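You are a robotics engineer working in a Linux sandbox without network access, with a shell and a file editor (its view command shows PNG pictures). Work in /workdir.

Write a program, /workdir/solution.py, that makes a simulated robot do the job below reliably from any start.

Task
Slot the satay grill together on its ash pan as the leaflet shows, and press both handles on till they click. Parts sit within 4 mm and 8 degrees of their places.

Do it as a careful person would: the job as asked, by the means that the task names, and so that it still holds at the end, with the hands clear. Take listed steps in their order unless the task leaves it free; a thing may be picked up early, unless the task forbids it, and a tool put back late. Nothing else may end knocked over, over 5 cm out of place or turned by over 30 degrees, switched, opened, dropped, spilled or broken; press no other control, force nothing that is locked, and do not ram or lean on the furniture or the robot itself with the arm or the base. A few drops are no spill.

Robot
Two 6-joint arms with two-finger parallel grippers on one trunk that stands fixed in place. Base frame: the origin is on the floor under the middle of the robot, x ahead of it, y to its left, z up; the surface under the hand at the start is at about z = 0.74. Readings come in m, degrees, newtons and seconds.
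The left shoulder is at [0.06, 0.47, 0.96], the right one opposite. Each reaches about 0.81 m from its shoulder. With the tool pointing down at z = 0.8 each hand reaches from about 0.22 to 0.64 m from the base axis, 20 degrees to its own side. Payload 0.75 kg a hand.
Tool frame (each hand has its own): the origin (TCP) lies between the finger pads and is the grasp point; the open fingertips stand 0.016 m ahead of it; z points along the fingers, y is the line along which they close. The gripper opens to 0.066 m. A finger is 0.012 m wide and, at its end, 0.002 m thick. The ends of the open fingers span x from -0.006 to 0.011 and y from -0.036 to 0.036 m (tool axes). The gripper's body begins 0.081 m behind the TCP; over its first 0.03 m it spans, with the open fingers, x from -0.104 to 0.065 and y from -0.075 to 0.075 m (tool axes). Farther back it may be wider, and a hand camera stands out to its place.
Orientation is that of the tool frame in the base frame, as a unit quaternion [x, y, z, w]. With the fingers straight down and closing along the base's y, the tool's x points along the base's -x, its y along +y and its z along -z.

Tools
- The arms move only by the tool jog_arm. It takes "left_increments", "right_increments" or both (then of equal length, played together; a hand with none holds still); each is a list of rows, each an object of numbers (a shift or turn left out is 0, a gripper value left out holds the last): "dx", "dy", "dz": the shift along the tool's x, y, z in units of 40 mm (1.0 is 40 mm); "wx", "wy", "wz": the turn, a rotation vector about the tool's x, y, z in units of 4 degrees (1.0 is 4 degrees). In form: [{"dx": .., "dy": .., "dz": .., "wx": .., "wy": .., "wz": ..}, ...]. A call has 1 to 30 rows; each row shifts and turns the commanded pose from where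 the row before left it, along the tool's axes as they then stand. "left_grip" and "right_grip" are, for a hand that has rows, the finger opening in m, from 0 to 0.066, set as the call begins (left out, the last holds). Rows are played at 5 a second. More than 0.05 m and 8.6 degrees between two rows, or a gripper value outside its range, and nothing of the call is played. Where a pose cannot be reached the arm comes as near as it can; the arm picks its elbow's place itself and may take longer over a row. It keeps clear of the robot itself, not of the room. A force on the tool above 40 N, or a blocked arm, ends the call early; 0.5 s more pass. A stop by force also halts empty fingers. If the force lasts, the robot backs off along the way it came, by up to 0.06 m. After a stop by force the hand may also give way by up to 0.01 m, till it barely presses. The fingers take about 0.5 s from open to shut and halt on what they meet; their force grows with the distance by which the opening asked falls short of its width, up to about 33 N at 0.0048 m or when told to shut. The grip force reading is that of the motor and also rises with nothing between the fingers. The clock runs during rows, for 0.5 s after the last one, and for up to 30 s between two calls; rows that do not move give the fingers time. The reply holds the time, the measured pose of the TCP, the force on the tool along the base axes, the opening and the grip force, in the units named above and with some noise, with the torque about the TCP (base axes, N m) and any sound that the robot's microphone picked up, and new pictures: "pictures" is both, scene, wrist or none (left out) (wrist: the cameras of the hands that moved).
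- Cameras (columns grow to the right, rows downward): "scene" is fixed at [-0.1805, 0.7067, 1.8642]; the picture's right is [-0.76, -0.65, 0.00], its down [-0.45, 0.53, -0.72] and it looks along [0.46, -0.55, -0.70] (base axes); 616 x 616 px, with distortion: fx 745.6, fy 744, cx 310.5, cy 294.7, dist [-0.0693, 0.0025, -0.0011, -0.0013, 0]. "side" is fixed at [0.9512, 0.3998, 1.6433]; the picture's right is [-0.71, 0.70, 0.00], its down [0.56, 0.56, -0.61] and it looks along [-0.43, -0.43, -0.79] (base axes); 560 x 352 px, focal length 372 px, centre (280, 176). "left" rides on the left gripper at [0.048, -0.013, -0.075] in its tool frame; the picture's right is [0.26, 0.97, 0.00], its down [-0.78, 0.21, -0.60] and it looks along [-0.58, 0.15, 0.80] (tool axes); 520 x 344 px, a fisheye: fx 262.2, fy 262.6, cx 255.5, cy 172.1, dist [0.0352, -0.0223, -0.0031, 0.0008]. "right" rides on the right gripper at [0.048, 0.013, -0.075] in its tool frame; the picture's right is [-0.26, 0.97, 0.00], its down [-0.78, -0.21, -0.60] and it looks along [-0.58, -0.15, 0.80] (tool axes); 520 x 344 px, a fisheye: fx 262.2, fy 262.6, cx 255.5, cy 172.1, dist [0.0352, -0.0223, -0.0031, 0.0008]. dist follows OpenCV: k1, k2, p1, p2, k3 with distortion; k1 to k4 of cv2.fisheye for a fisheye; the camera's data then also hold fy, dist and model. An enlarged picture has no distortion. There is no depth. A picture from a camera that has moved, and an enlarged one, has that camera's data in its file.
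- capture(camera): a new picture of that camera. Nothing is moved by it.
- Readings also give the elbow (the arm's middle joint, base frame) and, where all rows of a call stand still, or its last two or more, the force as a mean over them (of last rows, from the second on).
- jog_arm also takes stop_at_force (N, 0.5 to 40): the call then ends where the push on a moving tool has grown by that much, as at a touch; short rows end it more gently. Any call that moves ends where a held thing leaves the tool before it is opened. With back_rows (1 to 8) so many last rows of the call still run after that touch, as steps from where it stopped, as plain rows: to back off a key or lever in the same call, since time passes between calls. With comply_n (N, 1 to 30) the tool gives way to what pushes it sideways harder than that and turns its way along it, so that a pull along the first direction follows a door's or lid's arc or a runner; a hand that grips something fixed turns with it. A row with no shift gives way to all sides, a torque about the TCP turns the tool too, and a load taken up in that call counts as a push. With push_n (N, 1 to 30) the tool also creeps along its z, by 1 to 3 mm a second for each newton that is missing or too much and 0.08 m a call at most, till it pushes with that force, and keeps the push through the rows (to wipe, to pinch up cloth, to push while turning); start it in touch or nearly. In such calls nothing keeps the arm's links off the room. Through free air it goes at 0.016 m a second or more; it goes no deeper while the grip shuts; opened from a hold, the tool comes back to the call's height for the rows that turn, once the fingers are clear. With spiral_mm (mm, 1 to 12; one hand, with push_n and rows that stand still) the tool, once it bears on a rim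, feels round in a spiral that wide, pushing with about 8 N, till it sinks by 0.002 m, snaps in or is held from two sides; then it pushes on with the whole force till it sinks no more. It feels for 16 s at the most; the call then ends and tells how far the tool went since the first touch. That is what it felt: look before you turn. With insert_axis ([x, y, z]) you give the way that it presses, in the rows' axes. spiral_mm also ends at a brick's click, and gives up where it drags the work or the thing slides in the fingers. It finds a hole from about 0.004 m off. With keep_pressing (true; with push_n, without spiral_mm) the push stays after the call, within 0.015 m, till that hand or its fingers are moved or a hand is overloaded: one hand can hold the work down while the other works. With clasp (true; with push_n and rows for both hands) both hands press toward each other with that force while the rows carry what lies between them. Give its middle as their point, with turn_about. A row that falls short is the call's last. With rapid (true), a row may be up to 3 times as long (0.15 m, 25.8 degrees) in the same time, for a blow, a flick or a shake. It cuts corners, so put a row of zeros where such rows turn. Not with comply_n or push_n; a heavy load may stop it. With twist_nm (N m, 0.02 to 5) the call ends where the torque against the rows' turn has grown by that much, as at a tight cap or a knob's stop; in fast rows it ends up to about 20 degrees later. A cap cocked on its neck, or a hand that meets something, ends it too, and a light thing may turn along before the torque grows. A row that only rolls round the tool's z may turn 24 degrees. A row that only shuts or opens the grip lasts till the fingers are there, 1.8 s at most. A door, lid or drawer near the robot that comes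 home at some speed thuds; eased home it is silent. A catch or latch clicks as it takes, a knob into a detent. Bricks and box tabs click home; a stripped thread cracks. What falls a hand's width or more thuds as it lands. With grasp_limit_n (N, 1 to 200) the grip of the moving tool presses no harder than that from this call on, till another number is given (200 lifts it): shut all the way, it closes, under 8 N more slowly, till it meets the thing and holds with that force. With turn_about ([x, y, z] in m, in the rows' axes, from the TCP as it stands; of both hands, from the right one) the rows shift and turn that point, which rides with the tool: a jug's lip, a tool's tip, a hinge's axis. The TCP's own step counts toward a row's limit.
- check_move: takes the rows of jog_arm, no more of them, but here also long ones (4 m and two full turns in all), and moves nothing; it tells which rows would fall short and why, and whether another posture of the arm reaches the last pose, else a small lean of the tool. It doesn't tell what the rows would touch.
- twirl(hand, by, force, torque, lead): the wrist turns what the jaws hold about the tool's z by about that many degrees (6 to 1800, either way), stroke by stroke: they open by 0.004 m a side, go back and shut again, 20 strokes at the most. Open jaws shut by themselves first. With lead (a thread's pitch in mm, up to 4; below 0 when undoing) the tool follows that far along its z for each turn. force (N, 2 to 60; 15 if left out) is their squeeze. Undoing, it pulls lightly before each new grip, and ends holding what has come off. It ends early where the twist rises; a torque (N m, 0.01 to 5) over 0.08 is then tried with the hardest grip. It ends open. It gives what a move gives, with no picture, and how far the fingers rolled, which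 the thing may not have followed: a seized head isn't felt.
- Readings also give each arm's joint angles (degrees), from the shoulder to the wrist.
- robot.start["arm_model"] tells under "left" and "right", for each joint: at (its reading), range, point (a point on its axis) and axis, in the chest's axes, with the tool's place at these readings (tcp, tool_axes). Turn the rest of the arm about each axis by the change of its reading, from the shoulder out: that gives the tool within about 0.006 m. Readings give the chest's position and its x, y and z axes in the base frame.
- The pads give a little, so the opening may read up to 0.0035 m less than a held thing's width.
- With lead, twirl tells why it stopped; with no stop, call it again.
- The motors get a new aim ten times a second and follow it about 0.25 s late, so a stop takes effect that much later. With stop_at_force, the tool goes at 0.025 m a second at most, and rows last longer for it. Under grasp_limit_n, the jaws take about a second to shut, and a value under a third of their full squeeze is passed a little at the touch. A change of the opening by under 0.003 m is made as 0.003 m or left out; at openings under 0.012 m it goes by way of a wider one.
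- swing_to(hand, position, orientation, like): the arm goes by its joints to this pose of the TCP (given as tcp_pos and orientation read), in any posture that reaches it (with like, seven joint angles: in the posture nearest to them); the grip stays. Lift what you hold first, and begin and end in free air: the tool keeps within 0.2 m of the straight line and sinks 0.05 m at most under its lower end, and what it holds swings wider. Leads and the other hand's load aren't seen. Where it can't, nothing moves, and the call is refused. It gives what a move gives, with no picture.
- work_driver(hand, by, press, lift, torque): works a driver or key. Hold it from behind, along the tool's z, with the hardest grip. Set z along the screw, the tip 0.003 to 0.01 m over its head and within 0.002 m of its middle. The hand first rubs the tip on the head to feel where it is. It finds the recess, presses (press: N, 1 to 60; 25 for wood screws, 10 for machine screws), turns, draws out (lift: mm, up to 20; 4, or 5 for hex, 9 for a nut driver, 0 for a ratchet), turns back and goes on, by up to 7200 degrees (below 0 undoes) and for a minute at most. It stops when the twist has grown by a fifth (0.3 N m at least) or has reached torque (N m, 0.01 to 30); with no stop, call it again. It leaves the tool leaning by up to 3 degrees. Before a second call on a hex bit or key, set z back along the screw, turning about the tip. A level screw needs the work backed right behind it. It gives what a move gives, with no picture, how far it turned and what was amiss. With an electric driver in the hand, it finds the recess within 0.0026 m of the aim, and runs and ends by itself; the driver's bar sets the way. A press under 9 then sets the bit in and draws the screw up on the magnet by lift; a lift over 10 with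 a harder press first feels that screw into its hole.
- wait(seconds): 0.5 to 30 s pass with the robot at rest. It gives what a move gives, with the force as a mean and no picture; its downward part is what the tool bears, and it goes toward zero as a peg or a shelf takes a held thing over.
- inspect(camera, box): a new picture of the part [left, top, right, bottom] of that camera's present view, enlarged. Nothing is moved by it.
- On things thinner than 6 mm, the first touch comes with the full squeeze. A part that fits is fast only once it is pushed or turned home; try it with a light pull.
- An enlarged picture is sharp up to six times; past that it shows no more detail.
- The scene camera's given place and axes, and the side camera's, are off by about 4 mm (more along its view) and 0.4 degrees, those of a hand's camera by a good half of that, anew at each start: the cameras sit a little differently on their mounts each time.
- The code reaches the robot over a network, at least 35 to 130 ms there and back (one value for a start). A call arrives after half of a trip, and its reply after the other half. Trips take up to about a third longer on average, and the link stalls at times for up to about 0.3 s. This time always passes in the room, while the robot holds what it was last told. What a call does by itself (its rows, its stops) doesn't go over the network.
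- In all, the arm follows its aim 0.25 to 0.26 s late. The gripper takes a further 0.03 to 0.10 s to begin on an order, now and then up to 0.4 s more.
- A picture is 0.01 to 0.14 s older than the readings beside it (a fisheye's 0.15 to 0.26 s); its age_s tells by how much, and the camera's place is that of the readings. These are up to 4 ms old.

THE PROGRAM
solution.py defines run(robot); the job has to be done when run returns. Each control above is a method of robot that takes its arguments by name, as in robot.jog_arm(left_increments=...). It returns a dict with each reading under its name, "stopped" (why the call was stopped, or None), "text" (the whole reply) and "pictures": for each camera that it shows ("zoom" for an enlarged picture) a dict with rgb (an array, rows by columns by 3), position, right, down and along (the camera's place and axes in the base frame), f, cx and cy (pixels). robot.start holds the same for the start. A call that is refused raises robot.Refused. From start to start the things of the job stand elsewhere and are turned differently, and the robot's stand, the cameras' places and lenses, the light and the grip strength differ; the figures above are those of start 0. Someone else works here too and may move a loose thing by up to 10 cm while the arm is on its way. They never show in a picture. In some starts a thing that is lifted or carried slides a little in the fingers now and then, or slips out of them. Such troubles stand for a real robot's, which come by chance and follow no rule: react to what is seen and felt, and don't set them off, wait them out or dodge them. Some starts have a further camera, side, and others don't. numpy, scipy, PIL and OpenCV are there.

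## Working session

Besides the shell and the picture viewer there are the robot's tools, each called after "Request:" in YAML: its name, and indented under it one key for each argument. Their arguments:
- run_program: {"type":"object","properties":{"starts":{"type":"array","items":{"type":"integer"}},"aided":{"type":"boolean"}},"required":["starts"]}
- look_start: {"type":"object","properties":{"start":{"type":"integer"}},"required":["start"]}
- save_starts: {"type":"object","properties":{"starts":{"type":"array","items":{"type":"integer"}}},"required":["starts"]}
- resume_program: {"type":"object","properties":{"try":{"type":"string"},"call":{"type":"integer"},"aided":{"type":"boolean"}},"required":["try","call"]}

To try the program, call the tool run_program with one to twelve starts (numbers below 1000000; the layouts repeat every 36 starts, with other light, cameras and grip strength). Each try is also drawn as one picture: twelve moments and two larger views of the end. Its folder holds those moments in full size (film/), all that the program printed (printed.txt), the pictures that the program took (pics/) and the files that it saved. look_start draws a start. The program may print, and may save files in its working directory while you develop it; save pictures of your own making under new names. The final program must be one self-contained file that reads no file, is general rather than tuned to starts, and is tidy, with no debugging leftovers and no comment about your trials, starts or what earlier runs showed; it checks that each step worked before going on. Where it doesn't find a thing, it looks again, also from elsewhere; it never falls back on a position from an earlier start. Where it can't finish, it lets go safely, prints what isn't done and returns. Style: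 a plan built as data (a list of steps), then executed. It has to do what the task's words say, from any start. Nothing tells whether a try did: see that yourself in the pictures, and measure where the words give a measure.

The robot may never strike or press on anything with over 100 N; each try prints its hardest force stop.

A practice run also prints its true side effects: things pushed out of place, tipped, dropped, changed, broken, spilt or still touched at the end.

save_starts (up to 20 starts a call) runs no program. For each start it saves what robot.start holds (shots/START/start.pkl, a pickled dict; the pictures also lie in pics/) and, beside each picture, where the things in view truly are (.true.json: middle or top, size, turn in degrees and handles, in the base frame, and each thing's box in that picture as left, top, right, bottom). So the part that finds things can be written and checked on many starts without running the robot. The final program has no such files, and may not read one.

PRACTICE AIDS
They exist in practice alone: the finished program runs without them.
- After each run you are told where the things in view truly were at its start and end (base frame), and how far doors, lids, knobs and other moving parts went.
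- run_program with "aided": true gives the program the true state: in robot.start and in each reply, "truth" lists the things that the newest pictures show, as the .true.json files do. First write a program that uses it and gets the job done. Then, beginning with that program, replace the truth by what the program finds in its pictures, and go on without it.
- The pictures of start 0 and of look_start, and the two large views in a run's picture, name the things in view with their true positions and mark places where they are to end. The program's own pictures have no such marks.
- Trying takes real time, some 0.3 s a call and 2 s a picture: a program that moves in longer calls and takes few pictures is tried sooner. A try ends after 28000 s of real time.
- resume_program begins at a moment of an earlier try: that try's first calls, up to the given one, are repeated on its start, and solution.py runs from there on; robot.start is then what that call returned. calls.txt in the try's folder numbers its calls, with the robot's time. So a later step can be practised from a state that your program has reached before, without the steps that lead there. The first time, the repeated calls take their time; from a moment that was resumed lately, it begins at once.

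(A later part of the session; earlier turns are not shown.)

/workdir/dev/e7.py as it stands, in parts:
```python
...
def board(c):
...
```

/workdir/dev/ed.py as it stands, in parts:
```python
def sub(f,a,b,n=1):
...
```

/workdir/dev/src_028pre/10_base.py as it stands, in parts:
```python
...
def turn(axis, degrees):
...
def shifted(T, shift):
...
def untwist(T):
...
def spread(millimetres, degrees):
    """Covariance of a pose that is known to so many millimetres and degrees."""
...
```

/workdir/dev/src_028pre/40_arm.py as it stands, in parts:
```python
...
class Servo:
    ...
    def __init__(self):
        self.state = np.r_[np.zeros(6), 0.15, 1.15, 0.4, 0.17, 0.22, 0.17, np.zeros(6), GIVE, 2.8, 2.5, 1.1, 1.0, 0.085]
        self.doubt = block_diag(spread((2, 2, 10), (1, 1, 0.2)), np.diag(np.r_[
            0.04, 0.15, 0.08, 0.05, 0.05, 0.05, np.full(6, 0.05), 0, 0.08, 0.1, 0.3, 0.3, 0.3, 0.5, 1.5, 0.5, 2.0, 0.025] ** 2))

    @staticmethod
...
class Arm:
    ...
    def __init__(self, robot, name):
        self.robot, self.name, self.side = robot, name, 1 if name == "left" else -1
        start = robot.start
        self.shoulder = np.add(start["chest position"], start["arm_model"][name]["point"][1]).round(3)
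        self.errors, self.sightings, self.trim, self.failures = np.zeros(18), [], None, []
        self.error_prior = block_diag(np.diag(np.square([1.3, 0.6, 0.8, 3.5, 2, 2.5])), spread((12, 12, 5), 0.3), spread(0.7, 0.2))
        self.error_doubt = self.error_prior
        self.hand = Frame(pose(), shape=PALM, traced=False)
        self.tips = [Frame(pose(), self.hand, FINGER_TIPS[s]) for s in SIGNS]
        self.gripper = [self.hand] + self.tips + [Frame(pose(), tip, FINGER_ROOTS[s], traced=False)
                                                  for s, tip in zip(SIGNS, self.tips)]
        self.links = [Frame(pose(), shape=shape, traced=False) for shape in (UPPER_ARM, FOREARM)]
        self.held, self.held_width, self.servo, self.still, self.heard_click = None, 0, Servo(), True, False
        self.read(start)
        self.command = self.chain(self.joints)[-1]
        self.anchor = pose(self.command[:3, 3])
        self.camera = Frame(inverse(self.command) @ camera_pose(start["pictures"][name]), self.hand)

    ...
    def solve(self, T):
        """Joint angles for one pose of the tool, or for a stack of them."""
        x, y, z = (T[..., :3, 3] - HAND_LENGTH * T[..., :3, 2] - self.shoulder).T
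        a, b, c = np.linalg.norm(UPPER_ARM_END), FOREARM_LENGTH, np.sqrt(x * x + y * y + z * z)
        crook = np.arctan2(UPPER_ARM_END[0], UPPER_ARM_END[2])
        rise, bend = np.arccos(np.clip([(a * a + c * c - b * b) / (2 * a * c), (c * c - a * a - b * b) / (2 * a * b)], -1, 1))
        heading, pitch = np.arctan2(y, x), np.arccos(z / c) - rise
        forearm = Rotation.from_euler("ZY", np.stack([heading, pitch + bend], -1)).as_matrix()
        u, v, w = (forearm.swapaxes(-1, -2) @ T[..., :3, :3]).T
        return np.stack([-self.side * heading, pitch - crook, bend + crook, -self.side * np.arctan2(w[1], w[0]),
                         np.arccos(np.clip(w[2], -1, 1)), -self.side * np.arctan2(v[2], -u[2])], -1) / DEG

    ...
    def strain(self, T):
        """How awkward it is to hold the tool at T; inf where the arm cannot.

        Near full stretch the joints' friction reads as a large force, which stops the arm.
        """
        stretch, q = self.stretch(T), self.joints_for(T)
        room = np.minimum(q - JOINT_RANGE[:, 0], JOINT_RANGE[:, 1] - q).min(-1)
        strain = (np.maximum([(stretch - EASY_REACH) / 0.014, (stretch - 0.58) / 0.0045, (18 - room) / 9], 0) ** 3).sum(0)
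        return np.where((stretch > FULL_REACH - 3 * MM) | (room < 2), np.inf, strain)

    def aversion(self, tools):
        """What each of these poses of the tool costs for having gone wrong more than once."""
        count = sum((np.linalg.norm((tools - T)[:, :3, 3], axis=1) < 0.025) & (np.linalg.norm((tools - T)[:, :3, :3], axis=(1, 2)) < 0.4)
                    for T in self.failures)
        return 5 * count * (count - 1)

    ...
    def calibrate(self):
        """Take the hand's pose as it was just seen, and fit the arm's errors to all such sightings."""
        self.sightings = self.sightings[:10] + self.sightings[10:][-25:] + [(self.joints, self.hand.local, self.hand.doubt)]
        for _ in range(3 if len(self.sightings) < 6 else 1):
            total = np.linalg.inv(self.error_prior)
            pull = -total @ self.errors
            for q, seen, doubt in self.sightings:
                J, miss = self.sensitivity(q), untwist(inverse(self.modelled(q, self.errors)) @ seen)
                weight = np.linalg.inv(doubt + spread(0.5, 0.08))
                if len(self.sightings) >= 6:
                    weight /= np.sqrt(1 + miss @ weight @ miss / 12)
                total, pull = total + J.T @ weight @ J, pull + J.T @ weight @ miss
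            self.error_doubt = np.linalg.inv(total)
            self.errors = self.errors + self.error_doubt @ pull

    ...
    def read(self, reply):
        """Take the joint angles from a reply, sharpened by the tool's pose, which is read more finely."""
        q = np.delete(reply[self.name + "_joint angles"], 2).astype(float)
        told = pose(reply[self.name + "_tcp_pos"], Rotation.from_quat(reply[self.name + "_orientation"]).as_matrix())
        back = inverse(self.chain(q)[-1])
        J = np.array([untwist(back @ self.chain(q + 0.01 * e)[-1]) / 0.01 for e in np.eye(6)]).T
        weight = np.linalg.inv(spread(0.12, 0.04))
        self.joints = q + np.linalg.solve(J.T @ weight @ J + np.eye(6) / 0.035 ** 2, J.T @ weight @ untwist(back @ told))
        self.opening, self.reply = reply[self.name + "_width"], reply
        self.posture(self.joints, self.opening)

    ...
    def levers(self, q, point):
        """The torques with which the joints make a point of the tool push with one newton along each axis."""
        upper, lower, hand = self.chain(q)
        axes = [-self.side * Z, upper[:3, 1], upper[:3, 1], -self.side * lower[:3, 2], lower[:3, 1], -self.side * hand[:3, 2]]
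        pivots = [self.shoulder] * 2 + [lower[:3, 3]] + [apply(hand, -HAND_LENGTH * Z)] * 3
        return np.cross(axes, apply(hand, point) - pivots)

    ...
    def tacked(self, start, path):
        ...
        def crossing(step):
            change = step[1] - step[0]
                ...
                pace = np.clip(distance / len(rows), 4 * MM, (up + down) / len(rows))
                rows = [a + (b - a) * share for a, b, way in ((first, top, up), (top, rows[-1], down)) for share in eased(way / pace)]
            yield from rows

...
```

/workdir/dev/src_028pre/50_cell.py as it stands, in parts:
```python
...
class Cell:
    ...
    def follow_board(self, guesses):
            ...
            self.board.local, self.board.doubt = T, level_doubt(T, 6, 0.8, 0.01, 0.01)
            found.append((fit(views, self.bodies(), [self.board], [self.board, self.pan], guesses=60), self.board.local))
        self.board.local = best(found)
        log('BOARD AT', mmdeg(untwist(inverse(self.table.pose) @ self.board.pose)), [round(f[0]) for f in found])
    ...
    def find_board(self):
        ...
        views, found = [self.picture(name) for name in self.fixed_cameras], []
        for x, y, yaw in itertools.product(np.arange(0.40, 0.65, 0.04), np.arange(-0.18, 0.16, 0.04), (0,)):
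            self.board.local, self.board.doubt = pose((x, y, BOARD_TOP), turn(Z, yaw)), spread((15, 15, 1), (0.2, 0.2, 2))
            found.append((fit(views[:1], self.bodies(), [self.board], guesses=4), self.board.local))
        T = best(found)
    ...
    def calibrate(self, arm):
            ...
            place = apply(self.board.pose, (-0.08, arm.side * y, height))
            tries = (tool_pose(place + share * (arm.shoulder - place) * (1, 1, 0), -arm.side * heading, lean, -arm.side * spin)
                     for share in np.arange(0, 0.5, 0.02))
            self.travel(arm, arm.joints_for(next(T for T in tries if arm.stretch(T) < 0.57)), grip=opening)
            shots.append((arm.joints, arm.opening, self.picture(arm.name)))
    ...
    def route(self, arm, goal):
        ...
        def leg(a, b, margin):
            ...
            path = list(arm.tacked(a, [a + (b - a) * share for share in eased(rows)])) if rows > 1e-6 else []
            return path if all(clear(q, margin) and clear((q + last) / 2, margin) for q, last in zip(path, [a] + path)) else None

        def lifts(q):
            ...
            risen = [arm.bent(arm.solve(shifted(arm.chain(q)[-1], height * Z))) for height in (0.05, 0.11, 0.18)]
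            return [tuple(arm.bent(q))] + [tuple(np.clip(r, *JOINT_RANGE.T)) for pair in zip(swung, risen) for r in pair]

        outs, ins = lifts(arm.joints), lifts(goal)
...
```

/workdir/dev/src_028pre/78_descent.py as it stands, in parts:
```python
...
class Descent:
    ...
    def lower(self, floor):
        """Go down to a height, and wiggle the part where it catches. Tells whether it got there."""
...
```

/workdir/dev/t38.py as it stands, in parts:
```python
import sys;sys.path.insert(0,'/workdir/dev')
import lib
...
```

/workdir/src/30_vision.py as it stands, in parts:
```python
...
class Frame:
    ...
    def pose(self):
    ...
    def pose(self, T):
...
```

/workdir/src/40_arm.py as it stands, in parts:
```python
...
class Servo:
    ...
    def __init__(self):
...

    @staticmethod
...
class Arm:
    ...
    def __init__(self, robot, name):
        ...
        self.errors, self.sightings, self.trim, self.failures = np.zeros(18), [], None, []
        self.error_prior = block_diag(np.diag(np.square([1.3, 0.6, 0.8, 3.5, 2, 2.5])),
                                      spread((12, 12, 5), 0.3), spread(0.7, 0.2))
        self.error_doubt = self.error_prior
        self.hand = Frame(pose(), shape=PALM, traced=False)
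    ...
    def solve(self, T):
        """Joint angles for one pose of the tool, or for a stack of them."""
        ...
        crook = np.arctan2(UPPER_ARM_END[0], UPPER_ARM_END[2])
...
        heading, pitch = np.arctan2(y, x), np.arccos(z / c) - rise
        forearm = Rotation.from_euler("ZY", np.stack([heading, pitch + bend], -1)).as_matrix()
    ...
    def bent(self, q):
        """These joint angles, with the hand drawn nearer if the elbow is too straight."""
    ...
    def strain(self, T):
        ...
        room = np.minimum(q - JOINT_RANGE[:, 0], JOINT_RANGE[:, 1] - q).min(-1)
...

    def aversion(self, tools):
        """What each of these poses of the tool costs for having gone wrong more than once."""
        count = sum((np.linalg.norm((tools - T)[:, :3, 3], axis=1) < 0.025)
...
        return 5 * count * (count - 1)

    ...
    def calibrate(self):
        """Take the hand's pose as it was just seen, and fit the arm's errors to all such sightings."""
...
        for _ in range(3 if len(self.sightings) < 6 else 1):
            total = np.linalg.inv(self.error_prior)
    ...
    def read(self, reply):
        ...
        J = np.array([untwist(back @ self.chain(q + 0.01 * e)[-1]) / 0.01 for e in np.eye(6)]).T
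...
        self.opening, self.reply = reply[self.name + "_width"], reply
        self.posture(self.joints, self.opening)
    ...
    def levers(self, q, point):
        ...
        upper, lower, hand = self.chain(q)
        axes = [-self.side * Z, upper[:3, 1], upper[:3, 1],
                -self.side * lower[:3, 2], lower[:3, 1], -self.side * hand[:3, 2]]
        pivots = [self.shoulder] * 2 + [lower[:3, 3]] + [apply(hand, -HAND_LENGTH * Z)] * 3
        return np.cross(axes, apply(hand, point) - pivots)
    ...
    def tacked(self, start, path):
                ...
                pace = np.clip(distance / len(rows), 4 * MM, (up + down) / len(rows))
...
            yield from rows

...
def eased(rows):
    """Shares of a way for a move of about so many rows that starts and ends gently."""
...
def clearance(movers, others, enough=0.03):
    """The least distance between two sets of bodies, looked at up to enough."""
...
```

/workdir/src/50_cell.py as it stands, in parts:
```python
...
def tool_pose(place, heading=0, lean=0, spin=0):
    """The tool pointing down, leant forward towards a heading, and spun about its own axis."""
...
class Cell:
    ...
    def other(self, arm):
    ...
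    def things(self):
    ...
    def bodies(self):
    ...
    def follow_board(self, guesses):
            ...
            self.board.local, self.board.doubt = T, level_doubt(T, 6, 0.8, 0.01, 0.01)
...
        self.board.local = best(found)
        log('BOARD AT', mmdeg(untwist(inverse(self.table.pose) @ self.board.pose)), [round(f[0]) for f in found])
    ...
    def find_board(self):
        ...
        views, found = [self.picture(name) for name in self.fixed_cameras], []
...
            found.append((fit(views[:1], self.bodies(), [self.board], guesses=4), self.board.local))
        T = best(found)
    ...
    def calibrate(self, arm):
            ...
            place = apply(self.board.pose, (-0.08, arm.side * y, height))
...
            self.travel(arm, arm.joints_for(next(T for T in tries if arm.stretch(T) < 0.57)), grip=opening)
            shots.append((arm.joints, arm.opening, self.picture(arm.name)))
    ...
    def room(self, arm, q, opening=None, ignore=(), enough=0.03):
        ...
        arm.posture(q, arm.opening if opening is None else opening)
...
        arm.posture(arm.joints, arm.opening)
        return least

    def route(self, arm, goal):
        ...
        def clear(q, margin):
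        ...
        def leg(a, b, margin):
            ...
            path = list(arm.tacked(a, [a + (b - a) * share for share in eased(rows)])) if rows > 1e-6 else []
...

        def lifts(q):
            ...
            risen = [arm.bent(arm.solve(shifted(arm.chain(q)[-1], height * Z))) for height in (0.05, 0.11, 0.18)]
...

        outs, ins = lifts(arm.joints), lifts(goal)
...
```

```bash
cd /workdir && cat > /tmp/e2.py <<'EOF'
import sys; sys.path.insert(0,'/workdir/dev')
from ed import *
sub('40','''        self.state = np.r_[np.zeros(6), 0.15, 1.15, 0.4, 0.17, 0.22, 0.17, np.zeros(6), GIVE, 2.8, 2.5, 1.1, 1.0, 0.085]
        self.doubt = block_diag(spread((2, 2, 10), (1, 1, 0.2)), np.diag(np.r_[
            0.04, 0.15, 0.08, 0.05, 0.05, 0.05, np.full(6, 0.05), 0, 0.08, 0.1, 0.3, 0.3, 0.3, 0.5, 1.5, 0.5, 2.0, 0.025] ** 2))
''','''        friction = (0.15, 1.15, 0.4, 0.17, 0.22, 0.17), (0.04, 0.15, 0.08, 0.05, 0.05, 0.05)
        drift, give = ((0,) * 6, (0.05,) * 6), (GIVE, (0, 0.08, 0.1, 0.3, 0.3, 0.3))
        sag, binding = ((2.8, 2.5, 1.1, 1.0), (0.5, 1.5, 0.5, 2.0)), ((0.085,), (0.025,))
        values, deviations = np.hstack([friction, drift, give, sag, binding])
        self.state = np.r_[np.zeros(6), values]
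        self.doubt = block_diag(spread((2, 2, 10), (1, 1, 0.2)), np.diag(deviations ** 2))
''')
sub('40','''        self.error_prior = block_diag(np.diag(np.square([1.3, 0.6, 0.8, 3.5, 2, 2.5])), spread((12, 12, 5), 0.3), spread(0.7, 0.2))
''','''        self.error_prior = block_diag(np.diag(np.square([1.3, 0.6, 0.8, 3.5, 2, 2.5])),
                                      spread((12, 12, 5), 0.3), spread(0.7, 0.2))
''')
sub('40','''        rise, bend = np.arccos(np.clip([(a * a + c * c - b * b) / (2 * a * c), (c * c - a * a - b * b) / (2 * a * b)], -1, 1))
''','''        cosines = (a * a + c * c - b * b) / (2 * a * c), (c * c - a * a - b * b) / (2 * a * b)
        rise, bend = np.arccos(np.clip(cosines, -1, 1))
''')
sub('40','''        strain = (np.maximum([(stretch - EASY_REACH) / 0.014, (stretch - 0.58) / 0.0045, (18 - room) / 9], 0) ** 3).sum(0)
        return np.where((stretch > FULL_REACH - 3 * MM) | (room < 2), np.inf, strain)
''','''        excess = np.maximum([(stretch - EASY_REACH) / 0.014, (stretch - 0.58) / 0.0045, (18 - room) / 9], 0)
        return np.where((stretch > FULL_REACH - 3 * MM) | (room < 2), np.inf, (excess ** 3).sum(0))
''')
sub('40','''        count = sum((np.linalg.norm((tools - T)[:, :3, 3], axis=1) < 0.025) & (np.linalg.norm((tools - T)[:, :3, :3], axis=(1, 2)) < 0.4)
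                    for T in self.failures)
''','''        count = sum((np.linalg.norm((tools - T)[:, :3, 3], axis=1) < 0.025)
                    & (np.linalg.norm((tools - T)[:, :3, :3], axis=(1, 2)) < 0.4) for T in self.failures)
''')
sub('40','''        self.sightings = self.sightings[:10] + self.sightings[10:][-25:] + [(self.joints, self.hand.local, self.hand.doubt)]
''','''        del self.sightings[10:-25]
        self.sightings.append((self.joints, self.hand.local, self.hand.doubt))
''')
sub('40','''        weight = np.linalg.inv(spread(0.12, 0.04))
        self.joints = q + np.linalg.solve(J.T @ weight @ J + np.eye(6) / 0.035 ** 2, J.T @ weight @ untwist(back @ told))
''','''        weighted = J.T @ np.linalg.inv(spread(0.12, 0.04))
        self.joints = q + np.linalg.solve(weighted @ J + np.eye(6) / 0.035 ** 2, weighted @ untwist(back @ told))
''')
sub('40','''        axes = [-self.side * Z, upper[:3, 1], upper[:3, 1], -self.side * lower[:3, 2], lower[:3, 1], -self.side * hand[:3, 2]]
''','''        axes = [-self.side * Z, upper[:3, 1], upper[:3, 1],
                -self.side * lower[:3, 2], lower[:3, 1], -self.side * hand[:3, 2]]
''')
sub('40','''                rows = [a + (b - a) * share for a, b, way in ((first, top, up), (top, rows[-1], down)) for share in eased(way / pace)]
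''','''                legs = (first, top, up), (top, rows[-1], down)
                rows = [a + (b - a) * share for a, b, way in legs for share in eased(way / pace)]
''')
sub('50','''            found.append((fit(views, self.bodies(), [self.board], [self.board, self.pan], guesses=60), self.board.local))
''','''            score = fit(views, self.bodies(), [self.board], [self.board, self.pan], guesses=60)
            found.append((score, self.board.local))
''')
sub('50','''        for x, y, yaw in itertools.product(np.arange(0.40, 0.65, 0.04), np.arange(-0.18, 0.16, 0.04), (0,)):
            self.board.local, self.board.doubt = pose((x, y, BOARD_TOP), turn(Z, yaw)), spread((15, 15, 1), (0.2, 0.2, 2))
''','''        for x, y in itertools.product(np.arange(0.40, 0.65, 0.04), np.arange(-0.18, 0.16, 0.04)):
            self.board.local, self.board.doubt = pose((x, y, BOARD_TOP)), spread((15, 15, 1), (0.2, 0.2, 2))
''')
sub('50','''            tries = (tool_pose(place + share * (arm.shoulder - place) * (1, 1, 0), -arm.side * heading, lean, -arm.side * spin)
                     for share in np.arange(0, 0.5, 0.02))
''','''            tool = tool_pose(place, -arm.side * heading, lean, -arm.side * spin)
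            tries = (shifted(tool, share * (arm.shoulder - place) * (1, 1, 0)) for share in np.arange(0, 0.5, 0.02))
''')
sub('50','''        least = clearance([b for b in movers if b not in ignore],
                          [b for b in self.things() + other.gripper + other.links if b not in movers and b not in ignore], enough)
''','''        others = [b for b in self.things() + other.gripper + other.links if b not in movers and b not in ignore]
        least = clearance([b for b in movers if b not in ignore], others, enough)
''')
sub('50','''            return path if all(clear(q, margin) and clear((q + last) / 2, margin) for q, last in zip(path, [a] + path)) else None
''','''            free = all(clear(q, margin) and clear((q + last) / 2, margin) for q, last in zip(path, [a] + path))
            return path if free else None
''')
sub('50','''            return [tuple(arm.bent(q))] + [tuple(np.clip(r, *JOINT_RANGE.T)) for pair in zip(swung, risen) for r in pair]
''','''            raised = [np.clip(r, *JOINT_RANGE.T) for pair in zip(swung, risen) for r in pair]
            return [tuple(r) for r in [arm.bent(q)] + raised]
''')
EOF
python3 /tmp/e2.py; python3 - <<'EOF'
for n in range(0,45):
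    a=list(range(n)); b=a[:10]+a[10:][-25:]; del a[10:-25]; assert a==b,n
print('ok')
EOF
awk 'length>120 && !/^ *(if .*: )?log\(/ {print FILENAME": "FNR": "length}' src/[12345]*.py; cat src/60_grips.py src/70_plan.py
```

```text
ok
# ------------------------------------------------------------------------------ grips

Grips = namedtuple("Grips", "poses widths costs")
# The gripper as balls in the tool's x-z plane: x, z and radius.
BALLS = np.array([(3, 9, 9), (0, -15, 17), (0, -48, 30), (0, -95, 42), (48, -90, 30), (-72, -114, 42),
                  (0, -160, 40), (0, -205, 48)]) * MM
HOOK_PLAY = 10
# The fingers read less than this across a handle's slot, and more if the slot faces one of them.
HANDLE_GAUGE = 0.0221
# Ways that cost more than the first are taken only if need be, and those over the second never.
DEAR, DEAREST = 45, 80


def face_grips(shape, points):
    """Grips on a plate's faces at these points, from every side on which its edge is near."""
    for (x, z), lean in itertools.product(points, range(-180, 180, 10)):
        T = tool_pose((x * MM, 0, z * MM), 0, lean)
        tip, behind = shape.outside(apply(T, np.outer((13, -42), Z * MM))).min(1)
        if tip < 0.1 * MM and behind > 2.5 * MM:
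            yield T, 3, 0


def tip_grips(points, leans, heading, width, cost=0.0):
    """Grips that bring the lower corner of the fingertips to the height of these points."""
    for (x, z), lean in itertools.product(points, leans):
        height = z + FINGER_HALF_WIDTH * abs(np.sin(lean * DEG))
        yield tool_pose((x * MM, 0, height * MM), heading, lean) @ pose(-FINGERTIP * Z), width, cost


def rolled_grips(shape, roll):
    """Grips from above on a block that lies rolled over."""
    _, width, height = np.abs(roll[:3, :3] @ (shape.high - shape.low))
    lying = pose(height / 2 * Z) @ roll @ pose(-shape.middle)
    for T, *rest in tip_grips(mirrored((0, 4), (21, 4)), range(-48, 49, 12), 0, width / MM):
        yield inverse(lying) @ T, *rest


def hooks(shape, along):
    """Poses of the shut fingers that end a little way off the side of a lying part, this far along it."""
    top = min(shape.high[2] / MM, 25)
    for heading, lean in itertools.product((55, 90, 125), range(-40, 57, 8)):
        place = np.array([along, shape.high[1] / MM + HOOK_PLAY + max(lean, 0) / 7, top - 5.5 + FINGER_HALF_WIDTH * abs(np.sin(lean * DEG))])
        yield tool_pose(place * MM, heading, lean) @ pose(-FINGERTIP * Z), 0, abs(heading - 90) / 35


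def collect(weight, *lists):
    """Each grip with the hand either way round. It costs the more, the harder the part's weight turns it."""
    rows = [(T @ flip @ pose(-FINGERTIP * X), width * MM, cost)
            for T, width, cost in itertools.chain(*lists) for flip in HALF_TURNS]
    poses, widths, costs = map(np.array, zip(*rows))
    offsets = (poses @ pose(12 * MM * Z + FINGERTIP * X))[:, 0, 3]
    return Grips(poses, widths, costs + (offsets / 0.06) ** 2 + (offsets * weight / 0.085) ** 4)


def mirrored(*points):
    return sorted({(s * x, z) for x, z in points for s in SIGNS})


GRIPS = {kind: collect(WEIGHTS[kind], *lists) for kind, lists in {
    "end plate": [face_grips(SHAPES["end plate"], mirrored((0, 93), (9, 93), (31, 64), (52, 28), (0, 11)))],
    "dividing plate": [face_grips(SHAPES["dividing plate"], mirrored((0, 52), (15, 52), (31, 52), (52, 28), (0, 11)))],
    "side plate": [face_grips(SHAPES["side plate"], mirrored((0, 55), (18, 57), (27, 56), (36, 55), (45, 56), (54, 57)))],
    "grate": [tip_grips(mirrored(point), range(-45, 46, 3), 0, 4, cost)
              for point, cost in (((0, 29), 0), ((0, 34), 1.5), ((8, 34), 4))]
    + [tip_grips([(0, z)], range(-45, 46, 3), 90, 28, cost) for z, cost in ((29, 1), (34, 2))],
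    "bar": [tip_grips(mirrored((0, 1.4), (14, 1.4), (28, 1.4), (48, 1.4)), range(-56, 57, 8), 0, 8)],
    "handle": [tip_grips([(0, 6)], range(-48, 49, 6), 0, 22), tip_grips(mirrored((13, 6)), range(-48, 49, 12), 0, 22, 3)]
    + [rolled_grips(SHAPES["handle"], roll) for roll in ROLLS[1:]],
}.items()}
PRESSES = collect(0, tip_grips([(0, SHAPES["handle"].high[2] / MM)], range(-48, 49, 6), 0, 0))
HOOKS = {kind: {along: collect(0, hooks(SHAPES[kind], along)) for along in places}
         for kind, places in (("grate", [0]), ("bar", [0, -42, 42]), ("handle", [0, -18, 18]))}
# The outer end plate's rack, by which the board can be held once it is empty.
RACK = np.array([*RACKS[2][1:3], 0]) * MM
RACK_GRIPS = collect(0, [(shifted(T, RACK), *rest) for T, *rest in tip_grips([(15, 2.5)], (10, 16), 0, 20)])


def way_out(tools):
    """The direction nearest to straight up in which open fingers come off a part."""
    across = tools[..., :3, 1]
    return unit(Z - across * across[..., 2:] - 0.05 * tools[..., :3, 2] * np.abs(across[..., 2:]))


def crowding(first, second):
    """For each pair out of two stacks of grips on one part, how much the two hands are in each other's way."""
    a, b = (np.einsum("nij,bj->nbi", poses[:, :3], np.c_[np.insert(BALLS[:, :2], 1, 0, 1), np.ones(len(BALLS))])
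            for poses in (first, second))
    room = np.min([cdist(a[:, i], b[:, j]) - BALLS[i, 2] - BALLS[j, 2]
                   for i, j in itertools.product(range(len(BALLS)), repeat=2)], 0)
    return np.where(room > 6 * MM, (12 * MM / np.maximum(room, MM)) ** 2, np.inf)


Hold = namedtuple("Hold", "arm part where grip width opening")


class Holds:
    """What it costs one arm to hold a part at each of some poses (rows) by each of some grips (columns).

    At first only the arm's reach is counted. Whether the hand has room is checked on demand.
    """

    def __init__(self, cell, arm, part, grips, places, surcharges, rises):
        self.cell, self.arm, self.part, self.grips, self.places = cell, arm, part, grips, np.array(places)
        rises = np.broadcast_to(rises, len(places))
        costs = np.vstack([self.reach(self.places[k:k + 40], rises[k:k + 40]) for k in range(0, len(places), 40)])
        self.costs, self.openings = costs + np.reshape(surcharges, (-1, 1)) + grips.costs / 2, {}

    def reach(self, places, rises):
        """The costs of all grips at some poses, from each of which the hand has to rise by so much."""
        arm, tools = self.arm, (places[:, None] @ self.grips.poses).reshape(-1, 4, 4)
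        raised = tools.copy()
        raised[:, :3, 3] += way_out(tools) * np.repeat(rises, len(self.grips.poses))[:, None]
        lowest = (tools[:, 2, [0, 2]] @ BALLS[:, :2].T - BALLS[:, 2])[:, 3:].min(1) + tools[:, 2, 3] - BOARD_TOP
        costs = np.maximum(arm.strain(tools), arm.strain(raised)) + arm.aversion(tools) + 1.5 * (1 + tools[:, 2, 2])
        costs += np.where(lowest > 0, np.maximum(1 - lowest / 0.06, 0) * 2, np.inf)
        return costs.reshape(len(places), -1)

    def confirm(self, row, column):
        """Tells whether this cost already takes the room into account; from now on it does."""
        if (row, column) in self.openings:
            return True
        cell, arm, place, width = self.cell, self.arm, self.places[row], self.grips.widths[column]
        q = arm.joints_for(place @ self.grips.poses[column])
        bulk = [body for body in arm.gripper + arm.links if body not in arm.tips]
        gone = [self.part] + cell.other(arm).gripper + cell.other(arm).links
        self.openings[row, column], surcharge = None, np.inf
        room = min(cell.room(arm, q, min(width + 14 * MM, WIDE_OPEN), gone + arm.tips, 15 * MM), clearance(
            [Frame(self.grips.poses[column], shape=PALM)], [Frame(pose(), shape=self.part.shape)]))
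        if room > 1.5 * MM:
            for play, least, price in ((28, 0.7, 0), (21, 0.7, 0.1), (14, 0.7, 0.4), (9, 0.7, 1.2), (5, 0.5, 4), (4, -2, 12)):
                opening = min(width + play * MM, WIDE_OPEN)
                if cell.room(arm, q, opening + play * MM / 4, gone + bulk, 2 * MM) > least * MM:
                    self.openings[row, column], surcharge = opening, price + (8 * MM / room) ** 2
                    break
        self.costs[row, column] += surcharge
        return False

    def best(self, column):
        return self, self.costs[:, column].argmin(), column

    def hold(self, row, column):
        return Hold(self.arm, self.part, self.places[row], self.grips.poses[column], self.grips.widths[column],
                    self.openings[row, column])


class InHand:
    """The hold that an arm already has on a part, as a table with one entry that costs nothing."""

    def __init__(self, arm):
        self.arm, self.costs = arm, np.zeros((1, 1))
        self.grips = Grips(inverse(arm.held.local)[None], np.array([arm.held_width]), np.zeros(1))

    def confirm(self, row, column):
        return True

    def best(self, column):
        return self, 0, column


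# Poses of a part's middle, from the board's, at which one hand may pass it to the other.
MEETINGS = np.array([pose((x, y, z), turn(Z, yaw) @ turn(X, tilt) @ turn(Y, roll))
                     for x, y, z in ((-0.12, 0, 0.15), (-0.12, 0.08, 0.15), (-0.11, 0.04, 0.23))
                     for yaw in range(0, 360, 20) for tilt in (0, -30, 30) for roll in range(-180, 180, 20)])


class Meetings:
    """What it costs to pass a part from each grip of one arm (rows) to each grip of the other (columns).

    At first only the room for the two hands is counted. A place to meet is sought on demand.
    """

    def __init__(self, cell, part, source, seat):
        self.cell, self.part, self.tables, self.arm = cell, part, (source, seat), seat.arm
        self.places = cell.board.pose @ MEETINGS @ pose(-part.shape.middle)
        self.costs, self.found, self.strains = crowding(source.grips.poses, seat.grips.poses), {}, {}

    def strain(self, table, column):
        if (table, column) not in self.strains:
            tools = self.places @ table.grips.poses[column]
            self.strains[table, column] = table.arm.strain(tools) + table.arm.aversion(tools) + np.maximum(0.5 + tools[:, 2, 2], 0) ** 2
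        return self.strains[table, column]

    def confirm(self, row, column):
        if (row, column) in self.found:
            return True
        source, seat = self.tables
        giver, taker = source.arm, seat.arm
        strains = self.strain(source, row) + self.strain(seat, column) + 0.05 * (1 - self.places[:, 2, 2])
        self.found[row, column], surcharge = None, np.inf
        for k in np.argsort(strains)[:8]:
            giver.posture(giver.joints_for(self.places[k] @ source.grips.poses[row]), 0.025)
            things = [thing for thing in self.cell.things() if thing is not self.part]
            free = (clearance(giver.gripper + giver.links + [Frame(self.places[k], shape=self.part.shape)], things) > 0.02
                    and self.cell.room(taker, taker.joints_for(self.places[k] @ seat.grips.poses[column]), 0.025,
                                       [self.part], 7 * MM) > 6 * MM)
            giver.posture(giver.joints, giver.opening)
            if free:
                self.found[row, column], surcharge = self.places[k], strains[k]
                break
        self.costs[row, column] += surcharge
        return False

    def hold(self, row, column):
        grips = self.tables[1].grips
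        return Hold(self.arm, self.part, self.found[row, column], grips.poses[column], grips.widths[column],
                    min(grips.widths[column] + 0.022, WIDE_OPEN))


# Ways to get a part from its source to its seat. Each gives its least cost and the holds along it.

def directly(source, seat):
    costs = source.costs.min(0) + seat.costs.min(0)
    return costs.min(), [source.best(costs.argmin()), seat.best(costs.argmin())]


def hand_to_hand(source, meetings, seat):
    costs = source.costs.min(0)[:, None] + meetings.costs + seat.costs.min(0)
    first, second = np.unravel_index(costs.argmin(), costs.shape)
    return costs.min() + 2.5, [source.best(first), (meetings, first, second), seat.best(second)]


def by_the_board(source, down, up, seat):
    there, onward = source.costs.min(0) + down.costs, up.costs + seat.costs.min(0)
    costs = there.min(1) + onward.min(1)
    spot = costs.argmin()
    first, second = there[spot].argmin(), onward[spot].argmin()
    return costs.min() + 2.5, [source.best(first), (down, spot, first), (up, spot, second), seat.best(second)]


def by_raking(hook, pick):
    return hook.costs.min() + 2 * pick.costs.min(), [table.best(table.costs.min(0).argmin()) for table in (hook, pick)]


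def cheapest(ways, most=DEAREST):
    """The holds along the cheapest of these ways, each given as a function and its arguments, or None."""
    queue = [(0, k) for k in range(len(ways))]
    while queue and queue[0][0] < most:
        _, k = heapq.heappop(queue)
        cost, entries = ways[k][0](*ways[k][1:])
        entries_by_effort = sorted(entries[::-1], key=lambda entry: isinstance(entry[0], Meetings))
        if cost < most and (not queue or cost <= queue[0][0]) and all(t.confirm(*at) for t, *at in entries_by_effort):
            if entries[0][0] is not entries[1][0]: log('way', ways[k][0].__name__, round(cost, 1), describe(entries))
            return [table.hold(*at) for table, *at in entries if not isinstance(table, InHand)]
        heapq.heappush(queue, (cost, k))
    return None


# ---------------------------------------------------------------------------- the plan

# A step puts one part at its place on the pan (millimetres, and degrees about the upright),
# into or onto its supports, which are earlier steps.
Step = namedtuple("Step", "name kind place yaw supports")
SIDE_FOOT = PAN_FLOOR + SLOT_FLOOR - SIDE_SLOT
TAB_TOP = PAN_FLOOR + SHAPES["end plate"].high[2] / MM
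CROSS_PLATES = ("right end plate", "left end plate", "dividing plate")
SIDE_PLATES = ("far side plate", "near side plate")

PLAN = [
    Step("right end plate", "end plate", (0, -CHANNEL_Y, PAN_FLOOR), 0, ()),
    Step("left end plate", "end plate", (0, CHANNEL_Y, PAN_FLOOR), 0, ()),
    Step("dividing plate", "dividing plate", (0, 0, PAN_FLOOR), 0, ()),
    Step("far side plate", "side plate", (SLOT_X, 0, SIDE_FOOT), 90, CROSS_PLATES),
    Step("near side plate", "side plate", (-SLOT_X, 0, SIDE_FOOT), 90, CROSS_PLATES),
    Step("right grate", "grate", (0, -CHANNEL_Y / 2, PAN_FLOOR), 90, SIDE_PLATES),
    Step("left grate", "grate", (0, CHANNEL_Y / 2, PAN_FLOOR), 90, SIDE_PLATES),
    Step("middle bar", "bar", (0, 0, SIDE_FOOT + NOTCH_FLOOR), 0, SIDE_PLATES),
    Step("inner left bar", "bar", (0, BAR_PITCH, SIDE_FOOT + NOTCH_FLOOR), 0, SIDE_PLATES),
    Step("outer left bar", "bar", (0, 2 * BAR_PITCH, SIDE_FOOT + NOTCH_FLOOR), 0, SIDE_PLATES),
    Step("inner right bar", "bar", (0, -BAR_PITCH, SIDE_FOOT + NOTCH_FLOOR), 0, SIDE_PLATES),
    Step("outer right bar", "bar", (0, -2 * BAR_PITCH, SIDE_FOOT + NOTCH_FLOOR), 0, SIDE_PLATES),
    Step("right handle", "handle", (0, -CHANNEL_Y, TAB_TOP - HANDLE_SLOT), 0, ("right end plate",)),
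    Step("left handle", "handle", (0, CHANNEL_Y, TAB_TOP - HANDLE_SLOT), 0, ("left end plate",)),
]
STEPS = {step.name: step for step in PLAN}
KIT = Counter(step.kind for step in PLAN)

# How each kind goes in, by heights above its place: where it first meets its guides, where to check
# that it has not caught on an edge, how far to wiggle it if it has, where to look at it again, how
# far it swerves towards the pan's middle, so as to pass one guide after the other, how far from
# its place it may come to sit, and from where it slides home by itself.
Entry = namedtuple("Entry", "height checks wiggle looks swerve play drop", defaults=((), ((0, 0),), 2.5, -np.inf))
ENTRIES = {"end plate": Entry(14, (4,), (0, 2.2)),
           "dividing plate": Entry(14, (4,), (0, 2.2)),
           "side plate": Entry(60, (53, 40, 28, 14), (1.5, 1.5)),
           "grate": Entry(84, (78, 69, 66, 55, 34, 16), (2.2, 2.2), (55,), ((36, 0), (50, -2), (66, -2), (69, 4)), 3.4, 10),
           "bar": Entry(5, (), (0, 2)),
           "handle": Entry(HANDLE_SLOT, (11,), (0.8, 6), (5,))}
ONTO_THE_BOARD = Entry(0, (8,), (0, 0))

# Where the arm is too short to set a part right down, it may let it slide the last bit between
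# its guides. These are the choices: lean, height above the place, and cost.
RELEASES = {kind: [(0, 0, 0)] for kind in KIT}
RELEASES["side plate"] += [(s * lean, lift, cost) for s in SIGNS
                           for lean, lift, cost in ((3, 12, 3.5), (6, 22, 5), (9, 25, 7.5), (12, 27, 12))]
RELEASES["grate"] += [(0, lift, 1 + lift / 4) for lift in (6, 12, 20, 30, 40)]
# A board that stands farther off than this is swung nearer, by no more than this at its
# middle. It turns about a point at its right end.
FARTHEST_BOARD, LONGEST_DRAW, BOARD_PIVOT = 0.525, 0.036, np.array([0, -0.445, 0])
# Spots on the board where one hand may lay a part down for the other, or for another grip.
SPOTS = [(-112, y) for y in range(-200, 121, 40)] + [(x, y) for x in (-40, 40) for y in (-190, -260)]


def leant(degrees, height):
    """A plate leant about a line at this height above its lower edge."""
    return pose(height * MM * Z) @ turned(X, degrees) @ pose(-height * MM * Z)


def unrolled(part):
    """The pose of a bar, rolled about its length till its top looks up."""
    T = part.pose
    return part.shape.spun(T, turned(X, -np.arctan2(T[2, 1], T[2, 2]) / DEG))


def free_spots(cell, part):
    """Poses in which a part can be laid on the board, clear of all else."""
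    others = [thing for thing in cell.parts + [cell.pan] if thing is not part]
    for (x, y), yaw in itertools.product(SPOTS, range(0, 180, 15)):
        T = pose((x * MM, y * MM, 0), turn(Z, yaw))
        ghost = Frame(shifted(T, 4 * MM * Z), cell.board, part.shape)
        if (apply(T, 0.8 * part.shape.box)[:, 0].min() > BOARD.low[0]
                and clearance([ghost], others, 13 * MM) > 12 * MM and clearance([ghost], [cell.board], 4 * MM) > 3.5 * MM):
            yield from (cell.board.pose @ T @ half for half in HALF_TURNS)


def sources(cell, part):
    """The tables of holds by which the arms can take a part where it is."""
    for arm in cell.arms:
        if arm.held is part:
            return [InHand(arm)]
    places, costs = [part.pose], [0]
    if part.kind == "bar":
        rolls = np.arange(-14, 15, 7)
        places = [shifted(part.shape.spun(unrolled(part), turned(X, roll)), 0.16 * abs(roll) * MM * Z) for roll in rolls]
        costs = (rolls / 4) ** 2
    if part.kind == "side plate":
        leans = np.arange(-3, 4, 1.5)
        upright = part.pose @ leant(-np.arctan2(part.pose[2, 1], part.pose[2, 2]) / DEG, 10)
        places, costs = [upright @ leant(lean, 10) for lean in leans], np.abs(leans / 2.5) ** 3
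    return [Holds(cell, arm, part, GRIPS[part.kind], places, costs, 0.04) for arm in cell.arms]


def endings(kind, seat):
    """The poses in which a part may be let go over a seat, each with its cost and the way down to it."""
    return [(seat @ pose(lift * MM * Z) @ leant(lean, SIDE_SLOT + 4) @ half, cost, (ENTRIES[kind].height - lift + 10) * MM)
            for lean, lift, cost in RELEASES[kind] for half in HALF_TURNS]


def easiest(cell, parts, most):
    """The one of these parts that is easiest to pick up, or None."""
    holds = cheapest([(directly, source, source) for part in parts for source in sources(cell, part)], most)
    return holds and holds[0].part


def shoves(shape, along):
    """How a lying part moves as a fingertip pushes on its side, this far from its middle, farther and farther."""
    if not along:
        return [pose(-way * MM * Y) for way in range(15, 76, 10)]
    pivot = (along * MM - np.copysign(np.hypot(along * MM, shape.high[0]), along)) * X
    return [pose(pivot) @ turned(Z, -np.copysign(angle, along)) @ pose(-pivot) for angle in range(12, 37, 6)]


def rakings(cell, part):
    """Ways to move a lying part with the shut fingertips to where it can be picked up."""
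    others = [thing for thing in cell.things() if thing is not part]

    def free(T):
        return clearance([Frame(shifted(T, 5 * MM * Z), shape=part.shape)], others) > MM

    for yaw, (along, grips) in itertools.product(range(0, 360, 90 if part.kind == "grate" else 180), HOOKS[part.kind].items()):
        place = unrolled(part) @ turned(Z, yaw)
        ends = list(itertools.takewhile(free, (place @ T @ inverse(place) @ part.pose for T in shoves(part.shape, along))))
        for arm in cell.arms if ends else ():
            yield by_raking, Holds(cell, arm, part, grips, [place], 0, 0.045), Holds(cell, arm, part, GRIPS[part.kind], ends, 0, 0.04)


def choose_way(cell, part, options):
    """The holds by which a part is best brought to one of these endings, or None."""
    starts, grips, ways = [source for source in sources(cell, part) if source.costs.min() < DEAREST], GRIPS[part.kind], []
    if not starts or not options:
        return None
    seats = {arm: Holds(cell, arm, part, grips, *zip(*options)) for arm in cell.arms}
    spots = [] if "plate" in part.kind else list(free_spots(cell, part))
    ups = {arm: Holds(cell, arm, part, grips, spots, 0, 0.04) for arm in cell.arms if spots}
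    for source in starts:
        arm, other, held = source.arm, cell.other(source.arm), isinstance(source, InHand)
        ways.append((directly, source, Holds(cell, arm, part, source.grips, *zip(*options)) if held else seats[arm]))
        ways.append((hand_to_hand, source, Meetings(cell, part, source, seats[other]), seats[other]))
        if spots:
            down = Holds(cell, arm, part, source.grips, spots, 0, 0.04) if held else ups[arm]
            ways += [(by_the_board, source, down, ups[taker], seats[taker]) for taker in cell.arms]
    return cheapest(ways)
```

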